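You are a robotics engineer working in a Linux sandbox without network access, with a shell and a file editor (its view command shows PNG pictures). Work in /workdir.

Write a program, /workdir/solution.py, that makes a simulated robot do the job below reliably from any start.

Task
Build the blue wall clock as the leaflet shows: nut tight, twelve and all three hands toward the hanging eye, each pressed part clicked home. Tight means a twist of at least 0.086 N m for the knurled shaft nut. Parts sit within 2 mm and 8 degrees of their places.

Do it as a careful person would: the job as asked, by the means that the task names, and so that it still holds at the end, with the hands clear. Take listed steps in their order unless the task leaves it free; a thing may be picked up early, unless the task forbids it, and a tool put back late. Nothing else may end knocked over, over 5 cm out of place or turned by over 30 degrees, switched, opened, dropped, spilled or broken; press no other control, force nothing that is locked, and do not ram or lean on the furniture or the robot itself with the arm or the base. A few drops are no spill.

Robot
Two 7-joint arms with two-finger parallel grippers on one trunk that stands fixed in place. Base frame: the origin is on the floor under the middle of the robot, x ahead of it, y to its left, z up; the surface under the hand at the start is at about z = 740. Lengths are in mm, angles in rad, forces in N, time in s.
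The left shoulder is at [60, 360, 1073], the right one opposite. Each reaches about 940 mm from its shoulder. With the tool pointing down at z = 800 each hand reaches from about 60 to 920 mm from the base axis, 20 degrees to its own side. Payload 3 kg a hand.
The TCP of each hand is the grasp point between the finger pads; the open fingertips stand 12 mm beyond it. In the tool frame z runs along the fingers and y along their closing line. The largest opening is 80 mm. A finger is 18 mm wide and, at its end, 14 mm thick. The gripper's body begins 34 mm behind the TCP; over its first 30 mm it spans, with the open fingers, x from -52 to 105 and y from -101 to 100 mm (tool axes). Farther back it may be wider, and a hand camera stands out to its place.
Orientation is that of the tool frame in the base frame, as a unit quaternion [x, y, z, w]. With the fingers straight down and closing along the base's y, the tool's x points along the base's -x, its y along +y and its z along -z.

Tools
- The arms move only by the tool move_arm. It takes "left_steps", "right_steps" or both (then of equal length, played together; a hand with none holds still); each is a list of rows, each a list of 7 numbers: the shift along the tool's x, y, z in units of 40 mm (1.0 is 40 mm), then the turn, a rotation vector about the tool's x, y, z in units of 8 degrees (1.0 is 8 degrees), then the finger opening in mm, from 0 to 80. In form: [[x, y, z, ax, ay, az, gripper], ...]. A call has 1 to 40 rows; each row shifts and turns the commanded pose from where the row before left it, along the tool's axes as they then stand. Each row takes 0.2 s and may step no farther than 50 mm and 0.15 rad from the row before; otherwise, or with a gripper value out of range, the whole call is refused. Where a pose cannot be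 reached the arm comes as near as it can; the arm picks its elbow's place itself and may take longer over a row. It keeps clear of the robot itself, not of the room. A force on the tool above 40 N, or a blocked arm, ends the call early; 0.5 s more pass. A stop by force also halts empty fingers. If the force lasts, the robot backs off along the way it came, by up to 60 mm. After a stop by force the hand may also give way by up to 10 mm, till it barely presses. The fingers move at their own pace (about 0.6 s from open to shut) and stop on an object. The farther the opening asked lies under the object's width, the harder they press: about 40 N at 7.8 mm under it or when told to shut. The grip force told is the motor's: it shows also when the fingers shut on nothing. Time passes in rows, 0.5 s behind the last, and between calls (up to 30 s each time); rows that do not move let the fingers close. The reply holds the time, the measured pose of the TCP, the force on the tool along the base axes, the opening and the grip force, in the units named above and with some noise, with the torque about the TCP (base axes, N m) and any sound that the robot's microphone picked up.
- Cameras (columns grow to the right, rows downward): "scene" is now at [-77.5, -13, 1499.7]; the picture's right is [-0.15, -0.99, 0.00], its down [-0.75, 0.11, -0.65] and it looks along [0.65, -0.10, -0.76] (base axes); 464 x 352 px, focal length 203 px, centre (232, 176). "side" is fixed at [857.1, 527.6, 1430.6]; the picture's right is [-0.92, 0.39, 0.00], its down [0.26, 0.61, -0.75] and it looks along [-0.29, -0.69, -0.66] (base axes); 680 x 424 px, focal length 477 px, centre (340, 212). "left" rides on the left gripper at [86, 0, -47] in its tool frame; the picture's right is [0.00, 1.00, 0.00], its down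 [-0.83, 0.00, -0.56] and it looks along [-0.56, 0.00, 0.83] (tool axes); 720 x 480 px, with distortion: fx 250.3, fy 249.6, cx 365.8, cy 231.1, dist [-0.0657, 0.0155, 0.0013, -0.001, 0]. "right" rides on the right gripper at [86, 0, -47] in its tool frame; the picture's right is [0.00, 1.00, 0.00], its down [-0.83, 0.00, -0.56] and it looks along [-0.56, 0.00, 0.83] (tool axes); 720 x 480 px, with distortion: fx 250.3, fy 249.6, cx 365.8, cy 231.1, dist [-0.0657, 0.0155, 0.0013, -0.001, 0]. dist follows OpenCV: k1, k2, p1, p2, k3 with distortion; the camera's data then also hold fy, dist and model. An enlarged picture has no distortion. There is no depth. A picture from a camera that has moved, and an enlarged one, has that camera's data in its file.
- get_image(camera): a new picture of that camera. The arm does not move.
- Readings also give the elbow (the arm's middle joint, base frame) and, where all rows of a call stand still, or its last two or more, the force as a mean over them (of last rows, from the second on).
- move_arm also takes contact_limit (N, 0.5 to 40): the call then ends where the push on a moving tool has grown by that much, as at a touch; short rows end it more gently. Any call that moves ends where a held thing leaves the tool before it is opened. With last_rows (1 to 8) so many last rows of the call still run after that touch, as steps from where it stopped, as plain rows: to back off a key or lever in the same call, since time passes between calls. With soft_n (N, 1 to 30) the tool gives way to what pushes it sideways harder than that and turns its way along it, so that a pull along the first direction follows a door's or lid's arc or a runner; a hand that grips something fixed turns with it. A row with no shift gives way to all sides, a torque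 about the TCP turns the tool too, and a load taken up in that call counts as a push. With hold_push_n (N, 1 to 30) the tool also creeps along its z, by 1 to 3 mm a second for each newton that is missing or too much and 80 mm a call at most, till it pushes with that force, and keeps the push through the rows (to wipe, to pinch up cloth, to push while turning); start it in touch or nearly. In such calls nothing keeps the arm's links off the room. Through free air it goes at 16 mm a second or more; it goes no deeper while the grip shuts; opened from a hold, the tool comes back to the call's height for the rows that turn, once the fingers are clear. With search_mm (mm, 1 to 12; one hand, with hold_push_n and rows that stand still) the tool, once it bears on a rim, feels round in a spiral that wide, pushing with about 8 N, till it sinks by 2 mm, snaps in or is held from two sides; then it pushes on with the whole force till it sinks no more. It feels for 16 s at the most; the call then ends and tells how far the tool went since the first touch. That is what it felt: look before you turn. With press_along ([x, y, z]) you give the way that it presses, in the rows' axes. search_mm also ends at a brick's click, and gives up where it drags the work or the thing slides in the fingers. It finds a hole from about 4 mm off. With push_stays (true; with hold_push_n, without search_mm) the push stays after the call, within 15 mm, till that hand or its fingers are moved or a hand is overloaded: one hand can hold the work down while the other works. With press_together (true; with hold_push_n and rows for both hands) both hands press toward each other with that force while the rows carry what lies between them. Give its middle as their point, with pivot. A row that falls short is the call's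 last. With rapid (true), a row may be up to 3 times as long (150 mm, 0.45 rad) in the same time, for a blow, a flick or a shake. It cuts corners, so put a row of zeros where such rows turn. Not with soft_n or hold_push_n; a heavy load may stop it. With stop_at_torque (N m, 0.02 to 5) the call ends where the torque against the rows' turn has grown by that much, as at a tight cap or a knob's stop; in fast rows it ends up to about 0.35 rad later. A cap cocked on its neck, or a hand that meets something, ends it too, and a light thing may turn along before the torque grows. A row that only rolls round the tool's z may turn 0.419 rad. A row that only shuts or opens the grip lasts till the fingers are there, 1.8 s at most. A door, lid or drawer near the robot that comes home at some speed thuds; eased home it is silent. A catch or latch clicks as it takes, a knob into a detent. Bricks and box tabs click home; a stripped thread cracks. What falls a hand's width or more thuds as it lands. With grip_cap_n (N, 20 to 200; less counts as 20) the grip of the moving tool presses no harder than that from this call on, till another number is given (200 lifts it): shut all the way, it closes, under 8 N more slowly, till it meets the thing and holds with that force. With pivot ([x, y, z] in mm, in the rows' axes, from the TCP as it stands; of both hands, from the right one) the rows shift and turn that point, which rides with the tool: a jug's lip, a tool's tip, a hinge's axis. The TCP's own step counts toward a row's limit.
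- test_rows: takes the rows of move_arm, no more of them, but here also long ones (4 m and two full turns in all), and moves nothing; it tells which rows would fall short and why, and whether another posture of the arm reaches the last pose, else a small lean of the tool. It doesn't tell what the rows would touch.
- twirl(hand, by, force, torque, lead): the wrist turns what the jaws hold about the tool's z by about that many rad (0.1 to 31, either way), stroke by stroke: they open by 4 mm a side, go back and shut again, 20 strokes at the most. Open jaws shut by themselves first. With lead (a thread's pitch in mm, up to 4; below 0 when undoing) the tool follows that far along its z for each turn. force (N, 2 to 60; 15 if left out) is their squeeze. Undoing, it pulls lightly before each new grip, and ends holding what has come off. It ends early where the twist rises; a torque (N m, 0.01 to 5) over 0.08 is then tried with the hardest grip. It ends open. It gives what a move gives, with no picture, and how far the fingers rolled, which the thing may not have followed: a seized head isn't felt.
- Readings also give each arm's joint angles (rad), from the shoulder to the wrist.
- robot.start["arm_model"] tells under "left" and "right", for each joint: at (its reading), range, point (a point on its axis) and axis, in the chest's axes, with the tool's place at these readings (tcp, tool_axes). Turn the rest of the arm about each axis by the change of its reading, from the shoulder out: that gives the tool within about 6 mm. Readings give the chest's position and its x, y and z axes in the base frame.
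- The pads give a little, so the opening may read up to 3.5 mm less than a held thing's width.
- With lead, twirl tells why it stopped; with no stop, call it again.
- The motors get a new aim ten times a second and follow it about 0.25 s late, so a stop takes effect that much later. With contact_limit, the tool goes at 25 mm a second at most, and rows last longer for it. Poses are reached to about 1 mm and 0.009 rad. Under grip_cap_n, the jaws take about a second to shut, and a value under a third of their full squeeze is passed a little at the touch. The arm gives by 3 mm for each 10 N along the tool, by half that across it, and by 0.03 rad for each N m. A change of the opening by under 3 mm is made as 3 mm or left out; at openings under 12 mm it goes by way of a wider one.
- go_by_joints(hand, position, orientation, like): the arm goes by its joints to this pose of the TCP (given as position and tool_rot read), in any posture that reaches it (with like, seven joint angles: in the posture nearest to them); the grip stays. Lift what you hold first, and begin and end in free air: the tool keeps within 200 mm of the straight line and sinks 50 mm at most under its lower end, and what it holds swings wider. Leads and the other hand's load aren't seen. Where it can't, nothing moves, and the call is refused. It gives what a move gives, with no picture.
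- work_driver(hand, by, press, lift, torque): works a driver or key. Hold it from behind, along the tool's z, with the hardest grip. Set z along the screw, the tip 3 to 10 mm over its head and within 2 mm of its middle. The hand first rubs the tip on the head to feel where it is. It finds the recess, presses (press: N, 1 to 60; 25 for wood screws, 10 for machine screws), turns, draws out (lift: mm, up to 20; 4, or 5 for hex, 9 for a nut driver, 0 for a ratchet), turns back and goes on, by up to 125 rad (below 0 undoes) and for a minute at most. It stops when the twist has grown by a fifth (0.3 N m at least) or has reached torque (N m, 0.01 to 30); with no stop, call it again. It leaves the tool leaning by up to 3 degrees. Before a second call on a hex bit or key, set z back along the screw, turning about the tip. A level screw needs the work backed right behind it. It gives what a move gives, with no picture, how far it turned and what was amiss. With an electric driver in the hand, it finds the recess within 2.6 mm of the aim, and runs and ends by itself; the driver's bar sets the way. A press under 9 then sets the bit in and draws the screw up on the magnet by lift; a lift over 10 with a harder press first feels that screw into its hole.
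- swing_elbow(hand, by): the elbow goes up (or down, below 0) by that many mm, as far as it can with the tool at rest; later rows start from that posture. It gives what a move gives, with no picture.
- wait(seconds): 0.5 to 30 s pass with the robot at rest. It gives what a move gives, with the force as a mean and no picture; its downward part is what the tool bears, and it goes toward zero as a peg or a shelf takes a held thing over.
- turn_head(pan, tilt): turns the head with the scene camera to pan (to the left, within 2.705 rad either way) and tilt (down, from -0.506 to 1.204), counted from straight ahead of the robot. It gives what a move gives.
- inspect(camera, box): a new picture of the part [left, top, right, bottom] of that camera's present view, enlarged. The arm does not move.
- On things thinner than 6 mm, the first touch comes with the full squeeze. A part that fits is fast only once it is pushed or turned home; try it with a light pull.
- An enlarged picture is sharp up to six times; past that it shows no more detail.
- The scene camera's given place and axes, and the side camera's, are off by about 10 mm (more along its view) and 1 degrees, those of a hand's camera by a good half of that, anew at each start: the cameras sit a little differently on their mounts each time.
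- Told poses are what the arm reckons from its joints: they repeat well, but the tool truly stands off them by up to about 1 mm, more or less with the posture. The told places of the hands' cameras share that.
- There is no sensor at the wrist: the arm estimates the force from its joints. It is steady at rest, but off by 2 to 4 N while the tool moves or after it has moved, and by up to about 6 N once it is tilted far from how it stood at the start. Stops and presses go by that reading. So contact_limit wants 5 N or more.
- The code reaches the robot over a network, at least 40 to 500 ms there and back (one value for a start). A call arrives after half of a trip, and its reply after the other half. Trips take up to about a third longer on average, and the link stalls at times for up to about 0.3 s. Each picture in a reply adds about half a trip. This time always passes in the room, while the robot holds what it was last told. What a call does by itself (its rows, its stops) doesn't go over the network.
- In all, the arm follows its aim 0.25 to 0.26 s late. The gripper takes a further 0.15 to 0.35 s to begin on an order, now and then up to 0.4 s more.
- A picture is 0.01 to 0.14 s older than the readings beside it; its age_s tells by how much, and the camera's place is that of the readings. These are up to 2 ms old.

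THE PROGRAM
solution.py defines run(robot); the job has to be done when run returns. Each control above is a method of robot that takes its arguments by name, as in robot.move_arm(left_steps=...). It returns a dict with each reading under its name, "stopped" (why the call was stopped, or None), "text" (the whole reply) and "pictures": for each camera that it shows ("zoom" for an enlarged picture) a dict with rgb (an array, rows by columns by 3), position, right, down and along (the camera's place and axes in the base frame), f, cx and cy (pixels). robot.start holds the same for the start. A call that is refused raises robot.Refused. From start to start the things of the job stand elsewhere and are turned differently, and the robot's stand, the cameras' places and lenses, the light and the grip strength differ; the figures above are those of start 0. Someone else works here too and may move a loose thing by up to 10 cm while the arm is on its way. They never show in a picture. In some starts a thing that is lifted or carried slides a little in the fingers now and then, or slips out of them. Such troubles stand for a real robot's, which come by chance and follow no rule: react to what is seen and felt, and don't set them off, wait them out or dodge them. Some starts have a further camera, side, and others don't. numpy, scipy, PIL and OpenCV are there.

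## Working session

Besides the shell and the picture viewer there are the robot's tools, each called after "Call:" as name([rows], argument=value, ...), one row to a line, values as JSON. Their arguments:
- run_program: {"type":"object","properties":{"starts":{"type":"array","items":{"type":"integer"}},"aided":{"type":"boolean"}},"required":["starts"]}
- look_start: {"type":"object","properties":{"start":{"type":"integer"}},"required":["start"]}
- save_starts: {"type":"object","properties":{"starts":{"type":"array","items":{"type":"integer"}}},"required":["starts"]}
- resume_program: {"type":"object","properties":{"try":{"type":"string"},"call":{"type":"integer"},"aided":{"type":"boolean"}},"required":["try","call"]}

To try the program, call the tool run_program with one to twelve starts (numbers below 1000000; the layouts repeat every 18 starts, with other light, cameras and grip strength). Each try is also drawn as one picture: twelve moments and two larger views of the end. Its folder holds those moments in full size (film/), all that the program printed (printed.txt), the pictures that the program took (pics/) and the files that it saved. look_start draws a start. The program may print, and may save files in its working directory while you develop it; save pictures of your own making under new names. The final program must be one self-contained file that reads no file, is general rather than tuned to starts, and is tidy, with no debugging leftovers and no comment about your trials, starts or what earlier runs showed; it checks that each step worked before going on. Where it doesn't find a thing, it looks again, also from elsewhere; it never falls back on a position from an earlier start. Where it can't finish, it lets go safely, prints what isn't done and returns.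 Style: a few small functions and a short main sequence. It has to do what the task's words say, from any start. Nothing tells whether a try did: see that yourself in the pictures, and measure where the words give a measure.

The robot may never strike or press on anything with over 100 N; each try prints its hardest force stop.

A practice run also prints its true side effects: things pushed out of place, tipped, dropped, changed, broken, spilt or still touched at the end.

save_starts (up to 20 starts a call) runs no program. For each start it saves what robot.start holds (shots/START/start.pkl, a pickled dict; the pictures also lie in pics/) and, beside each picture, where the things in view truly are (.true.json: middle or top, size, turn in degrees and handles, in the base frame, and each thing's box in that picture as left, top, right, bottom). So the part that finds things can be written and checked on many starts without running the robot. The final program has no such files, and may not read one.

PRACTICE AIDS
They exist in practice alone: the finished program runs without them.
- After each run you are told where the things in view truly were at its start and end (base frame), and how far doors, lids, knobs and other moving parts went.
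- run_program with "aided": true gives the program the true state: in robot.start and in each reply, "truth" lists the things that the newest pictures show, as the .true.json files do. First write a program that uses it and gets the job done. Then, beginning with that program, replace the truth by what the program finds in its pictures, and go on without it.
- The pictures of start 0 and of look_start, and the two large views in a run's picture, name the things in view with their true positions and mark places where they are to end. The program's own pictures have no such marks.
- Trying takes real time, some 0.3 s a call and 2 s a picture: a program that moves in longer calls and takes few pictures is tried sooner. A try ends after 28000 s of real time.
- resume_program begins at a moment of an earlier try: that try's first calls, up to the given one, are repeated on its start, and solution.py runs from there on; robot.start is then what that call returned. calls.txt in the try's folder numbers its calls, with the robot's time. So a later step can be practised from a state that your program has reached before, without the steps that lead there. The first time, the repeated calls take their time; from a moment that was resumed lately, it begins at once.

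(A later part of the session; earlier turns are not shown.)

```bash
cd /workdir; cat src/b_vision.py src/b_where.py
```

```text
# ---------------------------------------------------------------- edge models and their fit
# A model is an array with a row for each point of an edge: place, tangent, and the colour that
# the left of the tangent has more of than the right (ANY: unknown).

ANY = (0.0, 0.0, 0.0)
LIGHT = (0.58, 0.58, 0.58)
DARK = (-0.58, -0.58, -0.58)
PALE = (0.2, 0.5, 0.85)
RED = (0.75, -0.45, -0.45)
GREEN = (-0.7, 0.7, 0.0)
GOLD = (0.7, 0.45, -0.55)


def line(a, b, colour=ANY, gap=1.0):
    a, b = np.array(a, float), np.array(b, float)
    n = max(2, round(norm(b - a) / gap))
    places = a + np.outer(np.linspace(0.12, 0.88, n), b - a)
    return np.c_[places, np.tile([*(b - a) / norm(b - a), *colour], (n, 1))]


def outline(corners, z, colour=ANY, gap=1.0):
    """A level polygon, its corners counter-clockwise; the colour is that of its inside."""
    pairs = zip(corners, [*corners[1:], corners[0]])
    return np.vstack([line((*a, z), (*b, z), colour, gap) for a, b in pairs])


def circle(radius, z, colour=ANY, n=40, at=(0, 0), middle=0.0, span=360.0):
    """A level circle, or an arc about the direction middle; the colour is that of its inside."""
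    a = np.radians(middle + span * ((np.arange(n) + 0.5) / n - 0.5))
    c, s = np.cos(a), np.sin(a)
    return np.c_[at[0] + radius * c, at[1] + radius * s, np.full(n, z), -s, c, np.zeros(n),
                 np.tile(colour, (n, 1))]


def bearing(eye, at=(0, 0)):
    return math.degrees(math.atan2(eye[1] - at[1], eye[0] - at[0]))


def disc(radius, bottom, top, eye, colour, n=16):
    """The outline of an upright cylinder as seen from the eye."""
    return np.vstack([circle(radius, top, colour, n, middle=bearing(eye) + 180, span=165),
                      circle(radius, bottom, colour, n, middle=bearing(eye), span=165)])


def mirrored(edges):
    """The edges and their image across the y axis."""
    return np.vstack([edges, edges * [-1, 1, 1, 1, -1, -1, 1, 1, 1]])


def placed(m, edges):
    return np.c_[carry(m, edges[:, :3]), edges[:, 3:6] @ m[:3, :3].T, edges[:, 6:]]


class View:
    """A picture without distortion, taken from the hand at a pose of the tool."""

    def __init__(self, picture, tool, mount, opening=None):
        self.rgb = cv2.GaussianBlur(picture['rgb'].astype(np.float32), (0, 0), 0.7)
        self.f = picture['f']
        self.centre = np.array([picture['cx'], picture['cy']]) - 0.5
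        self.camera = tool @ mount
        self.eye = self.camera[:3, 3]
        self.tool, self.opening = tool, opening

    def pixels(self, points):
        q = (np.asarray(points, float) - self.eye) @ self.camera[:3, :3]
        return self.centre + self.f * q[..., :2] / np.maximum(q[..., 2:], 1.0)

    def scale(self, point):
        """Pixels to the mm at a point."""
        return self.f / max(20.0, (point - self.eye) @ self.camera[:3, 2])

    def shows(self, uv, margin=3):
        size = np.array(self.rgb.shape[1::-1])
        return ((uv > margin) & (uv < size - 1 - margin)).all(-1)

    def clear(self, points):
        """Which of the points the hand and its fingers do not hide."""
        if self.opening is None:
            return np.ones(len(points), bool)
        eye, points = carry(inv(self.tool), self.eye), carry(inv(self.tool), points)
        hidden = points[:, 2] - eye[2] < 0.25 * (eye[0] - points[:, 0])
        for x in (9, 3, -3, -9):
            share = (x - eye[0]) / np.minimum(points[:, 0] - eye[0], -1e-3)
            _, y, z = (eye + share[:, None] * (points - eye)).T
            beside = np.abs(y) - self.opening / 2
            inner, outer = np.where(z < -7, 9, -0.4), 15.5 + (-6 - z).clip(0) * 0.8
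            hidden |= (share < 1.01) & (z < 12.5) & (beside > inner) & (beside < outer)
        return ~hidden

    def sample(self, uv, image=None):
        flat = uv.reshape(len(uv), -1, 2).astype(np.float32)
        image = self.rgb if image is None else image
        values = cv2.remap(image, flat, None, cv2.INTER_LINEAR, borderMode=cv2.BORDER_REPLICATE)
        return values.reshape(*uv.shape[:-1], -1)

    def edges(self, model, m):
        """The edges of a model at a pose that the picture can show."""
        edges = placed(m, model(carry(inv(m), self.eye)))
        seen = self.clear(edges[:, :3]) & self.shows(self.pixels(edges[:, :3]))
        return edges[seen] if seen.mean() > 0.1 else edges

    def project(self, edges):
        """Pixels of the edge points, and the unit normals to the left of their tangents."""
        uv = self.pixels(edges[..., :3])
        along = self.pixels(edges[..., :3] + 0.05 * edges[..., 3:6]) - uv
        along /= norm(along, axis=-1, keepdims=True) + 1e-9
        return uv, along[..., ::-1] * [1, -1]

    def edge_offsets(self, edges, reach):
        """For each edge point: pixels to the picture's edge along its normal, and its strength."""
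        uv, normal = self.project(edges)
        steps = np.arange(-math.ceil(reach) - 2, math.ceil(reach) + 3)
        across = uv[:, None] + steps[:, None] * normal[:, None]
        along = normal[:, None, ::-1] * [1, -1]
        profile = sum(self.sample(across + k * along) for k in (-2, 0, 2)) / 3
        rise = contrast(profile[:, 2:] - profile[:, :-2], edges[:, None, 6:])
        before, peak, after = rise[:, :-2], rise[:, 1:-1], rise[:, 2:]
        merit = np.sqrt(peak.clip(0)) * np.exp(-0.7 * (steps[2:-2] / reach) ** 2)
        pick = np.arange(len(uv)), (merit * (peak >= before) * (peak >= after)).argmax(1)
        before, peak, after = before[pick], peak[pick], after[pick]
        fraction = 0.5 * (after - before) / np.maximum(2 * peak - before - after, 1e-3)
        strength = ((peak - 3) / 7).clip(0, 1) * (peak >= before) * (peak >= after) * self.shows(uv)
        return steps[2:-2][pick[1]] + fraction.clip(-1, 1), strength, uv, normal

    def scan(self, model, poses, step):
        """How well a model's edges lie on the picture's at each of many poses, a step apart."""
        blur = max(1.0, 0.45 * step * self.scale(poses[len(poses) // 2][:3, 3]))
        soft = cv2.GaussianBlur(self.rgb, (0, 0), blur) * blur * 2.5
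        dv, du = np.gradient(soft, axis=(0, 1))
        scores = []
        for _, group in itertools.groupby(poses, key=lambda m: m[:3, :3].round(3).tobytes()):
            group = np.array(list(group))
            middle = group[len(group) // 2]
            edges = self.edges(model, middle)
            share = len(edges) / len(model(carry(inv(middle), self.eye)))
            edges = edges[::1 + len(edges) // 160]
            normal = self.project(edges)[1]
            uv = self.pixels(edges[:, :3] + (group[:, None, :3, 3] - middle[:3, 3]))
            rise = contrast(self.sample(uv, du) * normal[:, :1] + self.sample(uv, dv) * normal[:, 1:], edges[:, 6:])
            scores.append(share * (rise / (np.abs(rise) + 25) * self.shows(uv)).mean(1))
        return np.concatenate(scores)


def contrast(change, colour):
    return np.where(colour.any(-1), (change * colour).sum(-1), 0.8 * norm(change, axis=-1))


def fit(sights, start, slack, reach=2.0):
    """Moves a pose till the models lie on the edges of their views; sights are (view, model).

    A model is a function of the camera's place in the part's frame. slack is how far the pose
    may be expected to move: x, y, z, and the turns about these. Returns the pose and the share
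    of the edge points that the pictures bear out.
    """
    m, moved = start.copy(), np.zeros(6)
    prior = np.diag(1 / (np.r_[slack[:3], np.radians(slack[3:])] + 1e-5) ** 2)
    for shrink in (1, 1, 0.6, 0.6, 0.35, 0.35, 0.2, 0, 0, 0):
        rows, errors, weights, agree = [], [], [], []
        for view, model in sights:
            edges = view.edges(model, m)
            scale = view.scale(edges[:, :3].mean(0))
            width = max(3.0, reach * shrink * scale)
            offset, strength, uv, normal = view.edge_offsets(edges, width)
            slope = np.stack([((view.pixels(edges[:, :3] + d) - uv) * normal).sum(1) * 100
                              for d in np.eye(3) / 100], 1)
            rows.append(np.c_[slope, np.cross(edges[:, :3] - m[:3, 3], slope)])
            errors.append(offset)
            weights.append(strength / (1 + (offset / (0.33 * width)) ** 2) ** 2 / (0.33 * width) ** 2)
            agree.append((strength > 0.3) & (np.abs(offset) < max(1.3, 0.12 * scale)))
        rows, errors, weights = np.vstack(rows), np.concatenate(errors), np.concatenate(weights)
        step = np.linalg.solve(rows.T * weights @ rows + prior, rows.T * weights @ errors - prior @ moved)
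        moved += step
        m[:3, 3] += step[:3]
        m[:3, :3] = Rotation.from_rotvec(step[3:]).as_matrix() @ m[:3, :3]
    return m, np.concatenate(agree).mean()


def meet(eyes, points):
    """Where the lines of sight from some eyes through some points meet."""
    across = [np.eye(3) - np.outer(ray, ray) / (ray @ ray) for ray in np.subtract(points, eyes)]
    return np.linalg.solve(sum(across), sum(a @ eye for a, eye in zip(across, eyes)))


def locate(sights, guess, within, slack, turns=(np.eye(4),), step=1.0, patience=0):
    """Searches so many mm along x, y and z around a guess, with these turns, and fits the best.

    As long as no fit is good, up to patience more turns are fitted.
    """
    shifts = np.array(list(itertools.product(*(around(limit, step) for limit in within))))
    poses = np.repeat([guess @ turn for turn in turns], len(shifts), 0)
    poses[:, :3, 3] += np.tile(shifts, (len(turns), 1))
    scores = sum(view.scan(model, poses, step) for view, model in sights)
    tried = []
    for m in poses[np.argsort(-scores)[:200]]:
        if all(norm(m[:3, 3] - t[:3, 3]) > 2.1 * step or norm(m[:3, :3] - t[:3, :3]) > 0.3 for t in tried):
            tried.append(m)
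    found = [fit(sights, m, slack, 1.5 * step) for m in tried[:4]]
    each = scores.reshape(len(turns), -1).argmax(1) + np.arange(0, len(poses), len(shifts))
    for m in poses[each[np.argsort(-scores[each])[:patience]]]:
        if max(agree for _, agree in found) < 0.75:
            found.append(fit(sights, m, slack, 1.5 * step))
    return max(found, key=lambda pair: pair[1])


# ---------------------------------------------------------------- colour patches and their search
# A tint is log(red / green), log(blue / green) and the log of the brightness over the mat's.

BROWN = [(0.4, -0.28, -0.4), (0.39, -0.32, -0.05)]
BLUE = [(-0.24, 0.61, -0.07)]
BLACK = [(0.05, -0.06, -0.65), (0.05, -0.06, -0.35)]
LEAF = [(-0.5, -0.4, 0.1)]
SCARLET = [(1.2, -0.18, 0.05), (0.9, -0.22, 0.05), (0.6, -0.15, 0.4)]
WHITE = [(0.05, -0.09, 0.95)]
BRASS = [(0.24, -0.8, 0.55), (0.05, -0.65, 0.9), (0.25, -1.1, 0.4)]
SHINY = BRASS + [(0.27, -0.8, 0.1), (0.35, -0.95, -0.35), (0.02, -0.35, 1.05)]

Patch = collections.namedtuple('Patch', 'tints radius hole start end', defaults=(0, (0, 0), None))


def patch_weights(patch, points):
    """A patch is what lies within its radius of a point or line; it counts against its surroundings."""
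    way = np.subtract(patch.end or patch.start, patch.start)
    share = ((points - patch.start) @ way / max(way @ way, 1e-9)).clip(0, 1)
    distance = norm(points - patch.start - share[..., None] * way, axis=-1)
    inside = (distance >= patch.hole) & (distance <= patch.radius)
    around = (distance > patch.radius + 2) & (distance < patch.radius * 1.2 + 7) | (distance < patch.hole - 2)
    return inside / inside.sum() - around / around.sum()


def likely_poses(view, part, centre, radius):
    """Where a part's patches match the picture, within a radius of a centre and at its height: (score, pose)."""
    pitch = 1.0 if radius < 200 else 1.5
    grid = lambda half: np.dstack(np.meshgrid(*[around(half, pitch)] * 2))
    floor, window = grid(radius) + centre[:2], grid(part.size + 15)
    uv = view.pixels(np.dstack([floor, np.full(floor.shape[:2], centre[2] + part.top)]))
    logs, shown = np.log(view.sample(uv) + 6), view.shows(uv)
    grey = shown & (np.ptp(logs, axis=-1) < 0.2) & (floor[..., 0] > centre[0])
    usual = np.percentile(logs[grey], 40) if grey.any() else logs.mean()
    tints = np.dstack([logs[..., 0] - logs[..., 1], logs[..., 2] - logs[..., 1], logs.mean(-1) - usual])
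    alike = lambda tint: np.exp(-(((tints - tint) / (0.2, 0.25, 0.45)) ** 2).sum(-1)) * shown
    turns = [pose(yaw=yaw) for yaw in range(0, 360, 10 if len(part.patches) > 1 else 360)]
    turns += [lie for lie in part.lies if part.doubt and part.size > 60]
    ray = (view.eye - centre) / (view.eye - centre)[2]
    scores = 1.0
    for patch in part.patches:
        likeness = np.max([alike(tint) for tint in patch.tints], 0).astype(np.float32)
        kernels = [patch_weights(patch, window @ inv(turn[:2, :2] - np.outer(ray[:2], turn[2, :2])).T) for turn in turns]
        matches = np.array([cv2.filter2D(likeness, -1, kernel) for kernel in kernels])
        scores = scores * (matches.clip(0) + 0.03) ** (1 / len(part.patches))
    best = scores.max(0)
    peaks = np.argwhere((best == ndimage.maximum_filter(best, 21)) & (best > 0.13))
    return [(best[i, j], pose(*floor[i, j], centre[2]) @ turns[scores[:, i, j].argmax()]) for i, j in peaks]


def wood_near(view, point, height):
    """Points around a point where the picture shows a broad piece of wood, taken to be at this height."""
    points = np.dstack([*np.meshgrid(*[around(90, 3)] * 2), np.zeros((61, 61))]) + (*point[:2], height)
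    uv = view.pixels(points)
    red, _, blue = np.log(view.sample(uv) + 6).transpose(2, 0, 1)
    warmth = red - blue - np.median([0, *(red - blue)[np.abs(red - blue) < 0.28]])
    return points[ndimage.binary_opening((warmth > 0.28) & (warmth < 0.95) & view.shows(uv), np.ones((4, 4)))]
```

```bash
cd /workdir; cat src/c_models.py src/c_parts.py
```

```text
# ---------------------------------------------------------------- the things' shapes

EYE = 85.5


def fingers(opening):
    """The edges of both fingers, in the tool's frame."""
    one = placed(pose(y=opening / 2), np.vstack([
        line((8.95, 9.43, -6), (8.75, 9.5, 9.6), DARK), line((9.2, 14.18, -6), (8.7, 14.3, 9.6), LIGHT, 2),
        line((6.9, 9, 10.83), (5.85, 0.5, 11.38), DARK), line((-8.7, 8.03, -6.37), (9, 8.03, -6.37), DARK, 1.2),
        line((-8.7, 0, -5.86), (-8.7, 8, -6.06), DARK), line((8.3, 23.58, -18), (9.8, 15.18, -6), DARK, 2)]))
    return lambda eye: np.vstack([one, one * [1, -1, 1, -1, 1, -1, 1, 1, 1]])


def block(left, right, front, back, bottom, top, eye, colour, gap):
    """The outline of an upright box: the foot of each side that faces the eye, else its top."""
    corners = [(left, front), (right, front), (right, back), (left, back), (left, front)]
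    faces = eye[1] < front, eye[0] > right, eye[1] > back, eye[0] < left
    return np.vstack([line((*a, bottom if seen else top), (*b, bottom if seen else top), colour, gap)
                      for a, b, seen in zip(corners, corners[1:], faces)])


def behind_wall(edges, eye, radius, top):
    """Leaves out the edges that a round wall hides."""
    share = ((top - edges[:, 2:3]) / (eye[2] - edges[:, 2:3])).clip(0, 1)
    return edges[norm(edges[:, :2] + share * (eye[:2] - edges[:, :2]), axis=1) < radius - 0.5]


def case_outside(eye):
    return np.vstack([circle(67.9, 23, ANY, 30, middle=bearing(eye) + 180, span=200),
                      circle(10.9, 21.5, GOLD, 20, (0, EYE), 90, 240)])


def case_edges(eye):
    ribs = [(-31.6, -28.6, -27, 27), (28.6, 31.6, -27, 27), (-27, 27, -31.6, -28.6), (-27, -9, 28.6, 31.6),
            (9, 27, 28.6, 31.6)]
    inside = np.vstack([mirrored(circle(2.13, 22, DARK, 8, (38.1, 38.15))),
                        *(block(*rib, 5.7, 11.9, eye, LIGHT, 5) for rib in ribs)])
    return np.vstack([case_outside(eye), circle(62.2, 23, DARK, 40), behind_wall(inside, eye, 62.2, 23)])


def movement_edges(eye):
    arm = [(3.98, 0.91), (0.91, 0.91), (0.91, 3.98)]
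    plus = [(20.83 + x * c - y * s, -3.81 + x * s + y * c) for c, s in ((1, 0), (0, 1), (-1, 0), (0, -1))
            for x, y in arm]
    return np.vstack([
        outline(plus, 17.5, LIGHT), outline([(-24.48, -4.49), (-18.61, -4.49), (-18.61, -1.69), (-24.48, -1.69)], 17.5, LIGHT, 0.7),
        line((-7, 16.68, 17.5), (-1, 16.68, 17.5), LIGHT), line((1, 16.68, 17.5), (7, 16.68, 17.5), LIGHT),
        line((-2.46, 20, 17.5), (-2.46, 26, 17.5), LIGHT), line((-4.44, 24, 17.5), (-4.44, 20, 17.5), LIGHT),
        circle(4, 17.5, GOLD, 10, middle=bearing(eye), span=160),
        outline([(-27.8, -10.85), (27.8, -10.85), (27.8, 27.8), (-27.8, 27.8)], 17.5, ANY, 6)])


def battery_edges(eye):
    """Its x axis runs toward the yellow plus end."""
    near = math.atan2(eye[2], eye[1])
    half = math.acos(min(1.0, 7.1 / math.hypot(eye[1], eye[2])))
    side = lambda x, a: (x, 7.1 * math.cos(near + a), 7.1 * math.sin(near + a))
    ring = lambda x, colour, seen=True: placed(pose(x, yaw=90, roll=90), circle(
        6.95, 0, colour, 16, middle=math.degrees(near) + (0 if seen else 180), span=120))
    sleeves = (-24, 8.9, GREEN), (8.9, 23, GOLD)
    flanks = [line(side(b, -half), side(a, -half), colour, 2) for a, b, colour in sleeves]
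    flanks += [line(side(a, half), side(b, half), colour, 2) for a, b, colour in sleeves]
    return np.vstack([*flanks, ring(8.9, (0.9, 0.4, -0.1)), ring(-25, ANY, eye[0] > -25), ring(23.8, ANY, eye[0] < 23.8)])


def rubber_edges(eye):
    return np.vstack([disc(10.9, 0, 1.7, eye, RED), circle(4.55, 1.7, tuple(-np.array(RED)), 10, middle=bearing(eye), span=140)])


def brass_edges(eye):
    return np.vstack([disc(9.85, 0, 1.2, eye, ANY), circle(4.6, 1.2, ANY, 10, middle=bearing(eye), span=140)])


def turned_edges(eye, radii, heights):
    """What shows of a round body that has these radii at these heights."""
    edges = np.vstack([circle(r, z, ANY, round(4 + 4 * r)) for r, z in zip(radii, heights)])
    if norm(eye[:2]) > 0.3 * abs(eye[2]):
        flanks = np.vstack([line((r, 0, low), (r, 0, high))
                            for r, next_r, low, high in zip(radii, radii[1:], heights, heights[1:]) if r == next_r])
        edges = np.vstack([edges, placed(pose(yaw=bearing(eye) + 90), mirrored(flanks))])
    rays = edges[:, None, :3] + np.outer(np.arange(0.5, 12, 0.5), eye / norm(eye))
    hidden = norm(rays[..., :2], axis=-1) < np.interp(rays[..., 2], heights, radii, 0, 0) - 0.05
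    return edges[~hidden.any(1)]


def nut_edges(eye):
    if eye[2] < 0.45 * norm(eye[:2]):
        return turned_edges(eye, (8.6, 8.6), (0, 5.5))
    return np.vstack([circle(8.6, 5.5, ANY, 16, middle=bearing(eye) + 180, span=150), circle(4.3, 5.5, ANY, 20)])


def dial_edges(eye):
    """Its origin lies in the face."""
    tick = outline([(-1.08, 49.33), (1.08, 49.33), (1.08, 57.13), (-1.08, 57.13)], 0, LIGHT, 2)
    ring = np.vstack([circle(5.15, 0, LIGHT, 8, (0, 51.08), -90, 220), circle(1.8, 0, DARK, 6, (0, 51.08))])
    marks = [placed(pose(yaw=30 * hour), tick if hour % 3 else ring) for hour in range(12)]
    for x, y in ((18.7, 32), (-2.8, 37), (-21.5, 32.3), (-15.7, 32.3), (-35, 18.7)):
        marks += [line((x + 0.8, y - 2.5, 0), (x + 0.8, y + 2.5, 0), LIGHT, 1.2),
                  line((x - 0.8, y + 1.5, 0), (x - 0.8, y - 2.5, 0), LIGHT, 1.2)]
    return np.vstack([behind_wall(np.vstack(marks), eye, 63.7, 20.25), circle(62.1, 20.25, DARK, 24),
                      circle(63.7, 20.25, ANY, 12, middle=bearing(eye) + 180, span=160)])


def stud_edges(eye):
    """Its origin lies in the middle of its head."""
    return turned_edges(eye, (0.8, 1.73, 1.73, 5.5, 5.5, 4.3), (-8.05, -7.1, -2.82, -2.8, 1.62, 2.85))


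def hand_edges(radius, height, bore, blade, colour):
    """A hand with its origin 1.4 mm over its hub's foot; blade is the right half of its outline.

    Its bore widens toward the foot, and a narrow one is closed at the top.
    """
    def edges(eye):
        above = eye[2] > 0
        inside = np.multiply(colour, 1 if above else -1)
        far, near, face = (-1.4, height - 1.4, -0.6) if above else (height - 1.4, -1.4, -1.4)
        half = np.vstack([line((*a, face), (*b, face), inside, 3) for a, b in zip(blade, blade[1:])])
        mouth = circle(bore, near, ANY, 12 * (bore > 1)) if above else circle(bore + 0.9, near, ANY, 12)
        return np.vstack([disc(radius, far, near, eye, inside), mouth, mirrored(half)])

    return edges


short_edges = hand_edges(6.05, 2.75, 2.8, [(2.82, 9), (4.08, 25.1), (0, 35.1)], PALE)
long_edges = hand_edges(5.34, 2.8, 1.92, [(2.08, 9), (3.14, 37.5), (0, 52.6)], PALE)
sweep_edges = hand_edges(4.35, 3.5, 0.85, [(0.74, 9), (1.14, 38.2), (0, 56.8)], RED)


def bezel_edges(eye):
    lugs = np.vstack([block(a, b, -3.5, 3.5, 1.5, 13.8, eye, GOLD, 2) for a, b in ((-82.7, -68), (68, 82.7))])
    return np.vstack([circle(67.6, 12.5, GOLD, 48), circle(59.46, 13, tuple(-np.array(GOLD)), 48),
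                      lugs[np.abs(lugs[:, 0]) > 69]])


# ---------------------------------------------------------------- the kit

TABLE = 740.0
FACE = 25.7

FLIP = pose(pitch=180)


@dataclasses.dataclass(eq=False)
class Grip:
    pose: np.ndarray        # of the tool, in the part's frame
    opening: float
    width: float
    leans: tuple = (0, 45)  # it serves for a part that leans by so much
    then: object = None     # the grip with which the other hand takes the part over
    fits: bool = True       # whether the part can be built in with it
    shut: float = 0.0       # the opening asked while it holds


def grips(places, opening, width, **rest):
    """Grips at places (x, y, z, yaw of the tool), each with the hand either way round."""
    return [Grip(tool_down(place[:3], place[3] + turn), opening, width, **rest) for place in places for turn in (0, 180)]


def stud_grips():
    """A fallen stud goes from hand to hand, held by head and pin in turn."""
    by_head = grips([(0, -4.5, 9.15, 90)], 22, 8.9, leans=(0, 12))
    by_pin = [Grip(FLIP @ tool_down((0, 0, 15.8), 0), 14, 1.7, (150, 181), grip) for grip in by_head]
    across = [Grip(pose(pitch=-80) @ tool_down((6.5, 0, 8.5), 180), 20, 8.9, (12, 150), grip) for grip in by_pin]
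    return by_head + by_pin + across


def hand_grips(hub, blade):
    """A hand that lies on its face is taken over by its blade and laid down the right way up."""
    by_hub = grips([(0, 0, 10.6, 90)], 24, hub)
    by_blade = grips([(0, 22.5, 7.6, 90)], 20, blade, fits=False, shut=max(0.0, blade - 1.1))
    return by_hub + [Grip(FLIP @ first.pose, 24, hub, (135, 181), then) for first, then in zip(by_hub, by_blade)]


def on_wall(radius, z, angles):
    return [(*carry(pose(yaw=angle), (radius, 0, z)), angle + 90) for angle in angles]


@dataclasses.dataclass(eq=False)
class Part:
    name: str
    edges: object
    patches: list
    rest: float             # height of its origin over the table where it lies ready
    top: float              # height of its patches over its origin
    grips: list
    seat: np.ndarray        # its pose in the finished clock's case
    hover: float = 0.0      # so far over its seat it is clear of everything
    rim: float = 0.0        # no higher over its seat it has entered
    push: tuple = ()        # where on it the fingertips press it home, and their opening
    period: int = 360       # turned by so much it is the same; 0 if it is round
    vague: bool = False     # little of it shows how it is turned
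    margin: float = 58.0    # the room that it, or what it lies on, takes on the table
    squeeze: float = 200.0
    soft: float = 0.0       # the fingers may squash it by so much more than usual
    tight: bool = False     # it is felt into its seat and pressed home in the fingers
    clicks: int = 1
    rolls: bool = False
    drags: bool = True      # it can be drawn along under the fingertips
    lies: tuple = tuple(leans(14))  # how else than level it may come to lie
    doubt: float = 0.0      # it may lie so much higher or lower than thought, and then also aslant
    view: View = None       # the picture that it was found in
    pose: np.ndarray = None
    source: np.ndarray = None
    stand: np.ndarray = None
    astray: bool = False    # it has fallen or been moved, and may lie among other things
    inside: bool = False
    home: bool = False
    sounds: list = dataclasses.field(default_factory=list)
    missed: list = dataclasses.field(default_factory=list)  # the tool's poses that failed to take it

    def __post_init__(self):
        self.outline = self.edges(np.array([0.0, -1.0, 300.0]))[:, :3]
        self.size = norm(self.outline[:, :2], axis=1).max()
        self.twins = [pose(yaw=angle) for angle in range(0, 360, self.period or 15)]

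    def distance(self, point):
        """How far beside the part a point lies."""
        hull = cv2.convexHull(carry(self.pose, self.outline)[:, :2].astype(np.float32))
        return -cv2.pointPolygonTest(hull, (float(point[0]), float(point[1])), True)

    def ways_in(self, frame):
        """The poses in which it is right in a clock at this pose."""
        return [frame @ self.seat @ twin for twin in self.twins[:1 if self.seat[:2, 3].any() else None]]

    def grip_at(self, m, grip):
        """The tool's pose for a grip; a small round part is taken from straight above even if it leans."""
        return m @ grip.pose if self.period else upright(m @ grip.pose, m[:3, 3])

    def fit_grips(self):
        """The grips that serve for it as it lies."""
        return [grip for grip in self.grips if grip.leans[0] <= lean_of(self.pose) < grip.leans[1]]

    def variants(self, m, eye, depth, pitch):
        """How it may lie otherwise than at a pose: higher or lower along a line of sight, or aslant."""
        ray = carry(inv(m), eye) / (eye[2] - m[2, 3])
        lies = [pose()] + [inv(m) @ level(m) @ lie for lie in (pose(), *self.lies) if self.doubt]
        return [pose(*rise * ray) @ lie for rise in around(depth, pitch) if m[2, 3] + rise > TABLE - 5 for lie in lies]

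    def patience(self):
        return 3 * len(self.lies) if self.doubt > 10 else 0

    def slack(self, side=2.0):
        """How far a fit may move it: along x, y and z, and about these."""
        spread, tilt = self.doubt / 5, 5 * bool(self.doubt)
        return side + spread, side + spread, 1.5 + spread, tilt, tilt, max(tilt, 2 * bool(self.period))


def kit():
    """The parts in the leaflet's order."""
    ring = dict(rest=19.5, period=0, clicks=0)
    washer = dict(ring, top=1, squeeze=20, lies=leans(18, 36))
    on_edge = [pose(yaw=way, pitch=90) for way in range(0, 180, 20)]
    slants = [end @ pose(pitch=slant) for end in (pose(), pose(-16.1, yaw=180)) for slant in range(-30, 31, 10)]
    hand = dict(rest=21.2, top=-0.6, rim=2.4, tight=True,
                lies=leans(14) + [pose(roll=-3.5) @ FLIP, pose(pitch=90), pose(pitch=-90)])
    fallen = [pose(yaw=way, pitch=lean) for lean in (49, 90, 135) for way in range(0, 360, 20)] + [FLIP]
    return [
        Part('case', case_edges, [Patch(BROWN, 64)], 0, 14, grips(on_wall(65, 25, (0, -90, 180)), 18, 4.4), np.eye(4),
             margin=90),
        Part('movement', movement_edges,
             [Patch(BLACK, 27), Patch(WHITE, 4, 0, (0, 21), (0, 33)), Patch(WHITE, 3, 0, (21, -4)),
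              Patch(WHITE, 2.5, 0, (-21.5, -3))], 0, 17, grips([(0, 0, 30, 0), (0, 0, 30, 90)], 24, 6.7),
             pose(z=4.3), hover=11, rim=3.5, push=((0, 0, 17.5), 13), margin=45, drags=False),
        Part('battery', battery_edges, [Patch(LEAF, 6, 0, (-19, 0), (3, 0)), Patch(BRASS, 6.5, 0, (16.5, 0))], 11, 3,
             grips([(15.5, 0, 9, 0), (-15.5, 0, 9, 0)], 24, 12.9) + grips([(0, 3, 11, 90), (0, -3, 11, 90)], 62, 49),
             pose(0, -18.2, 12.6), hover=20, rim=14.5, push=((0, -2.3, 7), 0), margin=30, rolls=True,
             drags=False, lies=slants, doubt=6, astray=True),
        Part('rubber washer', rubber_edges, [Patch(SCARLET, 10.5, 4.5)], grips=grips([(0, 0, 6.5, 0)], 30, 20.7),
             seat=pose(z=21.8), hover=22, rim=12.5, soft=3, push=((0, 0, 1.7), 11), **washer),
        Part('dial', dial_edges, [Patch(BLUE, 62)], 14, 8,
             grips(on_wall(62.9, 21.25, [a for a in range(0, 360, 30) if a % 90]), 14, 1.2), pose(z=FACE),
             hover=19, rim=2.5, push=((0, 0, 0), 14), margin=66, clicks=0, drags=False),
        Part('brass washer', brass_edges, [Patch(SHINY, 9.5, 4.5)], grips=grips([(0, 0, 7.1, 0)], 30, 18.6),
             seat=pose(z=FACE + 0.2), hover=18, rim=8.6, push=((0, 0, 1.2), 11), **washer),
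        Part('nut', nut_edges, [Patch(WHITE, 8.5, 4.3)], top=5, grips=grips([(0, 0, 10, 0)], 28, 16.3),
             seat=pose(z=FACE + 0.8), hover=17.5, rim=6.3, lies=leans(18, 36) + on_edge, **ring),
        *(Part(f'stud at {hour}', stud_edges, [Patch(SHINY, 4.5)], 24.15, 2.85, stud_grips(),
               pose(yaw=-30 * hour) @ pose(0, 51.05, FACE + 2.85), hover=8, rim=3.3, push=((0, -4.5, 2.85), 0), period=0,
               lies=fallen)
          for hour in (12, 3, 6, 9)),
        Part('short hand', short_edges, [Patch(WHITE, 3.5, 0, (0, 7), (0, 28)), Patch(WHITE, 6, 2.5)],
             grips=hand_grips(10.4, 6.9), seat=pose(z=FACE + 9.2), hover=11.5, push=((0, 0, 1.1), 7.5), **hand),
        Part('long hand', long_edges, [Patch(WHITE, 2.6, 0, (0, 7), (0, 46)), Patch(WHITE, 5.3, 2)],
             grips=hand_grips(8.9, 5.1), seat=pose(z=FACE + 12.5), hover=8.5, push=((0, 0, 1.1), 5.5), **hand),
        Part('sweep hand', sweep_edges, [Patch(SCARLET, 1.3, 0, (0, 6), (0, 48)), Patch(SCARLET, 4.3)],
             grips=hand_grips(7.4, 0.6), seat=pose(z=FACE + 16.7), hover=5, push=((0, 0, 1.9), 0), **hand),
        Part('bezel', bezel_edges, [Patch(BRASS, 67, 60)], 0.5, 12, [Grip(tool_down((78.5, 0, 15), 180), 20, 7.4)],
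             pose(z=FACE + 9.2), hover=15, rim=5, push=((0, 0, 13), 60), period=180, margin=84, clicks=2,
             vague=True, drags=False, lies=leans(14, 28))]
```

```bash
cd /workdir; cat src/z_debug.py y8.py; cat mock2.py; cat mock3.py; cat mx.sh mk.sh
```

```text
# ---- development only
import pickle, time, traceback, sys
_LOG = open('log.txt', 'w'); _N = [0]; _SEEN = []
def say(*a):
    print(*[np.round(x, 2) if isinstance(x, (np.ndarray, float)) else x for x in a], file=_LOG, flush=True)
_print = print
def print(*a, **k):
    _print(*a, **k)
    if 'file' not in k: say('!!', *a)
import warnings; warnings.filterwarnings('ignore', 'Gimbal')
def ps(m):
    r = Rotation.from_matrix(m[:3, :3]).as_euler('ZYX', degrees=True)
    if abs(r[2]) > 90: r = Rotation.from_matrix((m @ pose(pitch=180))[:3, :3]).as_euler('ZYX', degrees=True)
    return '[%.2f %.2f %.2f | %.1f %.1f %.1f]' % (*m[:3, 3], *r)
class Spy:
    def __init__(self, robot): self._r = robot; self.start = robot.start; self.Refused = robot.Refused; self.truth = {}
    def __getattr__(self, name):
        def call(**kw):
            rep = getattr(self._r, name)(**kw); _N[0] += 1; self.last = rep; self.kw = kw
            if name == 'inspect':
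                self.zoom = _N[0]
                h = re.findall('heard.*', rep['text'])
                if h: say('  inspect', h)
            return rep
        return call
_read = Arm.read
def _r(self, reply):
    _read(self, reply)
    if reply is not self.robot.start:
        extra = [l for l in reply['text'].split('\n') if l and not re.match(r'(time|left_|right_|chest|head |left joints|right joints|truth|stops so far)', l)]
        opts = ' '.join(f'{k[:7]}={v}' for k, v in self.robot.kw.items() if not k.endswith('steps'))
        say(f"  #{_N[0]} t{reply['time']:.1f} {self.side[0]}", ps(self.tool), 'w%.1f/%.0f' % (self.width, self.opening), 'g%.0f' % reply[self.side + '_gripper_force'], 'F', *self.force.round(1), 'Mz', reply[self.side + '_moment'][2], 'Q' + ','.join('%.1f' % q for q in reply[self.side + '_joint angles']), opts, '|', ' | '.join(extra)[:300])
    return reply
Arm.read = _r
_vinit = View.__init__
def _vi(self, picture, tool, mount, opening=None):
    _vinit(self, picture, tool, mount, opening); self.meta = dict(call=_N[0], tool=tool.copy(), mount=mount, opening=opening, f=picture['f'], cx=picture['cx'], cy=picture['cy']); _LAST[0] = self
_LAST = [None]
View.__init__ = _vi
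def _note(kind, name, view, m, agree, **kw):
    _SEEN.append(dict(view.meta, kind=kind, name=name, m=m, agree=agree, **kw)); pickle.dump(_SEEN, open('seen.pkl', 'wb'))
_see = see
def see(arm, part, guess, within, *a, **k):
    t0 = time.time(); m, agree, sight = _see(arm, part, guess, within, *a, **k)
    who = sys._getframe(1).f_code.co_name
    if who == 'spot': who = sys._getframe(2).f_code.co_name
    say(f'see#{_N[0]} {who} {part.name}', ps(m), 'q%.2f' % agree, 'moved', ps(inv(guess) @ m), '%.1fs' % (time.time() - t0))
    _note(who, part.name, sight[0], m, agree, guess=guess); return m, agree, sight
_sih = see_in_hand
def see_in_hand(arm, part):
    g0 = arm.grasp; _sih(arm, part); v = _LAST[0]
    q = fit([(v, part.edges)], arm.grasp, (.01,) * 3 + (0,) * 3, .1)[1]
    say(f'hand#{_N[0]} {part.name}', ps(pose(pitch=180) @ arm.grasp), 'q%.2f' % q, 'was', ps(pose(pitch=180) @ g0), 'free', fit([(v, part.edges)], arm.grasp, (3, 3, 3, 0, 0, 0), 1)[0][:3, 3]); _note('hand', part.name, v, arm.grasp, q, guess=g0)
_lp = likely_poses
def likely_poses(view, part, centre, radius):
    out = _lp(view, part, centre, radius); _note('wide', part.name, view, np.eye(4), 0, centre=centre, radius=radius)
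    say(f'likely#{_N[0]} {part.name} r{radius}', [(round(float(s), 2), int(m[0, 3]), int(m[1, 3])) for s, m in sorted(out, key=lambda p: -p[0])[:6]]); return out
_cal = Arm.calibrate
def _c(self):
    ok = _cal(self); say('cal', self.side, ok, ps(inv(CAMERA) @ self.mount)); return ok
Arm.calibrate = _c
_B = [None]
def _state(bench):
    return dict(call=_N[0], arm=bench.arm.side, built=[p.name for p in bench.built], parts={p.name: (p.pose, p.source, p.home, p.inside, p.doubt, p.stand, p.sounds, p.astray) for p in bench.parts},
                arms={a.side: dict(mount=a.mount, opening=a.opening, lens={k: v for k, v in a.lens.items() if k != 'rgb'}, grasp=a.grasp, held_width=a.held_width, hold=a.hold and a.hold.__dict__ | dict(then=None)) for a in bench.arms})
_STATES = {}
def _wrap(name):
    f = globals()[name]
    def g(bench, *a, **k):
        _B[0] = bench; tag = f"{name} {getattr(a[0], 'name', '')}"
        say(f'==== #{_N[0]}', tag, 'clock', ps(bench.case.pose))
        _STATES[_N[0], tag] = _state(bench); pickle.dump(_STATES, open('states.pkl', 'wb'))
        out = f(bench, *a, **k)
        if name == 'recover' and 'truth' in bench.arm.robot.last: say('   truth', [(t['name'], t['centre'], t['yaw'], t['tilt']) for t in bench.arm.robot.last['truth'] if t['name'].split()[-1] == a[0].name.split()[0 if 'stud' in a[0].name else -1] or a[0].name in t['name']])
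        if name == 'fasten': say('   sounds', a[0].name, a[0].sounds)
        if name == 'height_in_seat': say('   check z %.2f' % out)
        if name == 'grab': say('   grabbed', ps(a[0].pose), 'cost %.0f' % a[1].cost, a[1].arm.side)
        return out
    globals()[name] = g
for _n in 'build_in grab draw_nearer insert push_home screw_down fasten height_in_seat recover hand_over draw_out'.split(): _wrap(_n)
def _off(name):
    f = getattr(Arm, name)
    def g(self, *a, **k):
        out = f(self, *a, **k); b = _B[0]
        if b and len(b.built) < 15 and (name != 'stay' or 'search_mm' in k):
            p = b.parts[len(b.built)]
            if self.grasp is not None:
                d = inv(b.seat(p)) @ self.tool @ self.grasp
                if norm(d[:3, 3]) < 40: say(f'   off after {name}', ps(d))
            elif name != 'settle':
                d = inv(b.seat(p)) @ self.tool @ pose(z=TIP)
                if norm(d[:3, 3]) < 40: say(f'   tips after {name}', ps(d))
        return out
    setattr(Arm, name, g)
for _n in 'settle lower stay press'.split(): _off(_n)
def restore(robot, run_dir, call):
    S = [s for (c, tag), s in pickle.load(open(f'/workdir/runs/{run_dir}/states.pkl', 'rb')).items() if c == call][0]
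    _N[0] = call; rep = robot.wait(seconds=.5)
    robot.start = dict(rep, pictures={k: a['lens'] for k, a in S['arms'].items()})
    bench = Bench(robot)
    for a in bench.arms:
        a.__dict__.update(S['arms'][a.side])
        if a.side == S['arm']: bench.arm = a
    for p in bench.parts: p.pose, p.source, p.home, p.inside, p.doubt, p.stand, p.sounds, p.astray = S['parts'][p.name]
    for p in bench.parts: p.view = View(dict(rgb=np.zeros((9, 9, 3)), f=1, cx=1, cy=1), np.eye(4), np.eye(4))
    bench.built = [p for p in bench.parts if p.name in S['built']]; _B[0] = bench
    return bench
_run = run
def run(robot):
    try: main(Spy(robot))
    except BaseException: say(traceback.format_exc()); raise
main = _run

import random
TRUE = {'stud':'hour stud','short':'short clock hand','long':'long clock hand','sweep':'sweep hand', 'nut': 'knurled shaft nut', 'brass': 'brass shaft washer', 'rubber': 'rubber shaft washer', 'battery': 'clock battery', 'bezel': 'glazed clock bezel'}
DROP = [None]
_play = Arm.play
def play(self, rows, **options):
    if DROP[0] is not None and self.grasp is not None and sys._getframe(3).f_code.co_name == 'travel' and (sys._getframe(4).f_code.co_name == 'bring_over' or DROP[0] < .9):
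        k = min(len(rows) - 1, int(len(rows) * DROP[0])); DROP[0] = None; say('INJECT drop at row', k, 'of', len(rows))
        rows = [[*map(float, row), self.opening if i < k else min(80., self.width + 8)] for i, row in enumerate(rows[:k + 3])]
        self.read(self.robot.move_arm(**{f'{self.side}_steps': rows}, **options)); self.opening = rows[-1][-1]
        raise Missing('injected')
    return _play(self, rows, **options)
Arm.play = play

def main(robot):
    rnd = random.Random(int(robot.start['pictures']['scene']['rgb'].sum())); early = rnd.random() < .3; inner = build_in; count = [0]
    def injected(bench, part):
        k = bench.parts.index(part); p = (.6 if early else .08) if k < 7 else (.25 if early else .4 if k < 11 else .7)
        how = min(.99, rnd.uniform(.25, 1.05)) if rnd.random() < p and count[0] < 6 else None
        if how and part.name == 'brass washer': how = .99
        try:
            if how is not None: say('TRIAL', part.name, how); count[0] += 1
            DROP[0] = how
            inner(bench, part)
        except (Stuck, Trouble) as e:
            if how is None or k < 7: raise
            print('GAVE UP', part.name, e); bench.arm.release(); part.inside = True; bench.built.append(part)
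    globals()['build_in'] = injected
    _run(robot)
"""kinematic dry run with perfect sight"""
import sys, pickle, json, glob, time
from lib import *
NAMES={'case':('wooden clock case',-13.5),'movement':('quartz clock movement',-5),'battery':('clock battery',0),'rubber':('rubber shaft washer',0),'dial':('blue dial pan',0),'brass':('brass shaft washer',0),'nut':('knurled shaft nut',0),'stud':('hour stud',0),'short':('short clock hand',-15),'long':('long clock hand',-23.5),'sweep':('sweep hand',-19),'bezel':('glazed clock bezel',0)}
def things(s):
    T={}
    for f in glob.glob(f'/workdir/shots/{s}/pics/*.true.json'):
        for t in json.load(open(f))['things']: T[t['name'],tuple(t['centre'])]=t
    return list(T.values())
def true_poses(T,part):
    n,dy=NAMES[part.name.split()[0]]
    return [pose(*t['centre'][:2],t['centre'][2] if part.rolls else TABLE+part.rest,t['yaw'])@pose(y=dy) for t in T if t['name']==n]
if __name__=='__main__':
  import lib
  G=lib.__dict__
  class Robot:
    class Refused(Exception): pass
    def __init__(s,k):
        s.start=pickle.load(open(f'/workdir/shots/{k}/start.pkl','rb')); s.r={a:b for a,b in s.start.items() if a!='pictures'}; s.r.update(text='',stopped=None); s.t=0; s.n=0; s.span=0; s.w=0; s.tw=[0,0]
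    def move_arm(s,**kw):
        s.t+=.7; s.n+=1
        for h in('left','right'):
            rows=kw.get(h+'_steps',[]); assert len(rows)<=40
            for row in rows:
                json.dumps(row); assert norm(row[:3])<=1.25 and (norm(row[3:6])*8<=8.59 or not any(row[:5]) and row[5]<3) and 0<=row[6]<=80,row
                q=Rot.from_quat(s.r[h+'_tool_rot']); s.r[h+'_position']=np.array(s.r[h+'_position'])+q.apply(np.array(row[:3])*40)
                s.r[h+'_tool_rot']=(q*Rot.from_rotvec(np.radians(np.array(row[3:6])*8))).as_quat(); s.r[h+'_gripper_width']=row[6] or s.w; s.t+=.2
                s.span=max(s.span,norm(s.r[h+'_position'][:2]-[60,360 if h=='left' else -360]))
        return dict(s.r,text='heard: snap' if 'search_mm' in kw or 'contact_limit' in kw else '')
  for k in [int(a) for a in sys.argv[1:]] or range(18):
    BB=[None]; bi=G.setdefault('_bi',Bench.__init__); Bench.__init__=lambda s,r:(BB.__setitem__(0,s),bi(s,r))[1]
    T=things(k); R=Robot(k); out=[]; spin=[0]
    def seek(arm,part,near,free=lambda p:1):
        part.view=None
        arm.travel(arm.near(tool_down((*near[:2], TABLE + 270), 0) @ pose(pitch=15), 640))
        return [m for m in true_poses(T,part) if free(m[:2,3])][0]
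    def see(arm,part,guess,within,turn=5,variants=0,depth=0,side=2):
        assert not(part.name in('case','movement') and BB[0].dial.inside),part.name
        if turn==40: spin[0]+=1; guess=guess@pose(yaw=35 if spin[0]<31 else -10)
        return raised(guess,2-depth if depth else 0),1,(type('V',(),dict(eye=(arm.tool@arm.mount)[:3,3])),None)
    g0=G.setdefault('_grab',G['grab']); d0=G.setdefault('_dn',G['draw_nearer'])
    def grab(b,p,plan,*a): R.w=plan.grip.width; out.append(f'{p.name[:3]}{plan.arm.side[0].upper()}{plan.cost:.0f}'); g0(b,p,plan,*a)
    def dn(b,s): out.append(f'DRAG{s[:2,3].astype(int).tolist()}'); d0(b,s)
    G.update(clutter=lambda *a:0,seek=seek,see=see,see_in_hand=lambda *a:None,fit=lambda s,m,*a:(m,1),grab=grab,draw_nearer=dn); Arm.calibrate=lambda s:True
    st=G.setdefault('_stay',Arm.stay)
    def stay(self,sec,**kw):
        if 'search_mm' in kw: self.lift(-13 if R.w==16.3 else -3)
        st(self,sec,**kw)
    Arm.stay=stay
    t0=time.time(); G['run'](R); print(k,f'{R.t:.0f}s {R.n} calls span {R.span:.0f} cpu {time.time()-t0:.0f}',' '.join(out))
"""kinematic dry run with a little world: slips, fallen parts"""
import sys, pickle, json, glob, time, random, traceback
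from lib import *
import lib
from mock2 import things, true_poses
G=lib.__dict__
class Robot:
    class Refused(Exception): pass
    def __init__(s,k):
        s.start=pickle.load(open(f'/workdir/shots/{k}/start.pkl','rb')); s.r={a:b for a,b in s.start.items() if a!='pictures'}; s.r.update(text='',stopped=None); s.t=0; s.n=0; s.w={'left':0,'right':0}; s.bad=set(); s.slip=None
    def wait(s,seconds): return dict(s.r)
    def go_by_joints(s,hand,position,orientation,like):
        json.dumps([position,orientation,like]); s.r[hand+'_position']=np.array(position); s.r[hand+'_tool_rot']=orientation; return dict(s.r)
    def move_arm(s,**kw):
        s.t+=.7; s.n+=1; json.dumps(kw)
        for h in('left','right'):
            rows=kw.get(h+'_steps',[]); assert len(rows)<=40
            cut=random.randrange(len(rows)) if rows and s.slip and len(rows)>3 and norm(np.sum(rows,0)[:3])>1 else None
            for i,row in enumerate(rows):
                assert norm(row[:3])<=1.25 and (norm(row[3:6])*8<=8.59 or not any(row[:5]) and row[5]<3) and 0<=row[6]<=80,row
                q=Rot.from_quat(s.r[h+'_tool_rot']); p=s.r[h+'_position']=np.array(s.r[h+'_position'])+q.apply(np.array(row[:3])*40)
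                q=q*Rot.from_rotvec(np.radians(np.array(row[3:6])*8)); s.r[h+'_tool_rot']=q.as_quat(); s.r[h+'_gripper_width']=max(row[6],s.w[h]); s.t+=.2
                if q.as_matrix()[2,2]<-.9:
                    sp=norm(p[:2]-[60,360 if h=='left' else -360])
                    if sp>800 or math.hypot(sp-88,p[2]-866)<205: s.bad.add((h[0],int(sp/10)*10,'>'.join(f.name for f in traceback.extract_stack()[-7:-3])))
                if i==cut:
                    f=s.slip; s.slip=None; f(p); s.w[h]=0; s.r[h+'_gripper_width']=0
                    return dict(s.r,text='left the tool',stopped='left')
        return dict(s.r,text='heard: snap' if 'search_mm' in kw or 'contact_limit' in kw else '')
def trial(k,seed,p):
    random.seed(seed); BB=[None]; bi=G.setdefault('_bi',Bench.__init__); Bench.__init__=lambda s,r:(BB.__setitem__(0,s),bi(s,r))[1]
    T=things(k); R=Robot(k); out=[]; spin=[0]; W={}
    def seek(arm,part,near,free=lambda p:1):
        part.view=None
        arm.travel(arm.near(tool_down((*near[:2], TABLE + 270), 0) @ pose(pitch=15), 640))
        c=[m for m in ([W[part.name]] if part.name in W else true_poses(T,part)) if free(m[:2,3])]
        if not c: raise Stuck('unseen '+part.name)
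        return c[0]
    def see(arm,part,guess,within,turn=5,variants=0,depth=0,side=2):
        assert not(part.name in('case','movement') and BB[0].dial.inside),part.name
        if turn==40: spin[0]+=1; guess=guess@pose(yaw=35 if spin[0]<31 else -10)
        q=0.1 if part.name in W and depth and norm((W[part.name]-guess)[:2,3])>within+3 else 1
        return raised(guess,2-depth if depth else 0),q,(type('V',(),dict(eye=(arm.tool@arm.mount)[:3,3])),None)
    d0=G.setdefault('_dn',G['draw_nearer']); h0=G.setdefault('_ho',G['hand_over']); t0=G.setdefault('_take',Arm.take); r0=G.setdefault('_grip',Arm.grip)
    def fall(part):
        def f(at):
            n=part.name.split()[0]; lean=random.choice({'stud':[180,90,49],'short':[0,180],'long':[0,180],'sweep':[0,180]}.get(n,[0]))
            z=TABLE+{'stud':4,'battery':7,'dial':4}.get(n,1.4)
            W[part.name]=pose(at[0]+random.uniform(-15,15),at[1]+random.uniform(-15,15),z+25*(norm(at[:2]-BB[0].case.pose[:2,3])<60),random.uniform(0,360),lean); out.append(f'[{n} {lean}]')
        return f
    def take(self,part,grip):
        R.w[self.side]=grip.width; t0(self,part,grip); W.pop(part.name,0)
        out.append(f'{part.name[:3]}{self.side[0].upper()}')
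        if random.random()<p and not part.inside: R.slip=fall(part)
    def grip(self,opening,**kw):
        if opening>R.w[self.side]: R.w[self.side]=0
        elif 'grip_cap_n' in kw and not R.w[self.side]: R.w[self.side]=16.3
        if opening>10 and self is BB[0].arm: R.slip=None
        r0(self,opening,**kw)
    def dn(b,s): out.append(f'DRAG'); d0(b,s)
    G.update(clutter=lambda *a:0,seek=seek,see=see,see_in_hand=lambda *a:None,fit=lambda s,m,*a:(m,1),draw_nearer=dn,print=lambda *a:out.append('<'+' '.join(a)[:200]+'>') if 'left the f' not in a[0] else 0); Arm.calibrate=lambda s:True; Arm.take=take; Arm.grip=grip
    st=G.setdefault('_stay',Arm.stay)
    def stay(self,sec,**kw):
        if 'search_mm' in kw: self.lift(-13 if R.w[self.side]==16.3 else -3)
        st(self,sec,**kw)
    Arm.stay=stay
    try: G['run'](R)
    except Exception: out.append(traceback.format_exc())
    ok='built' in out[-1]
    if not ok or R.bad or V: print(k,seed,f'{R.t:.0f}s',sorted(R.bad)[-1:],' '.join(out[-16:] if not V else out))
    return ok
V='-v' in sys.argv
res=[trial(k,s*100+k,.25) for s in range(int(sys.argv[1])) for k in range(18)]
print(sum(res),len(res))
#!/bin/bash
cd /workdir; cat src/[a-f]_*.py src/z_debug.py "$@" > solution.py; python3 -m py_compile solution.py
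#!/bin/bash
cat "$@" > /workdir/solution.py
```

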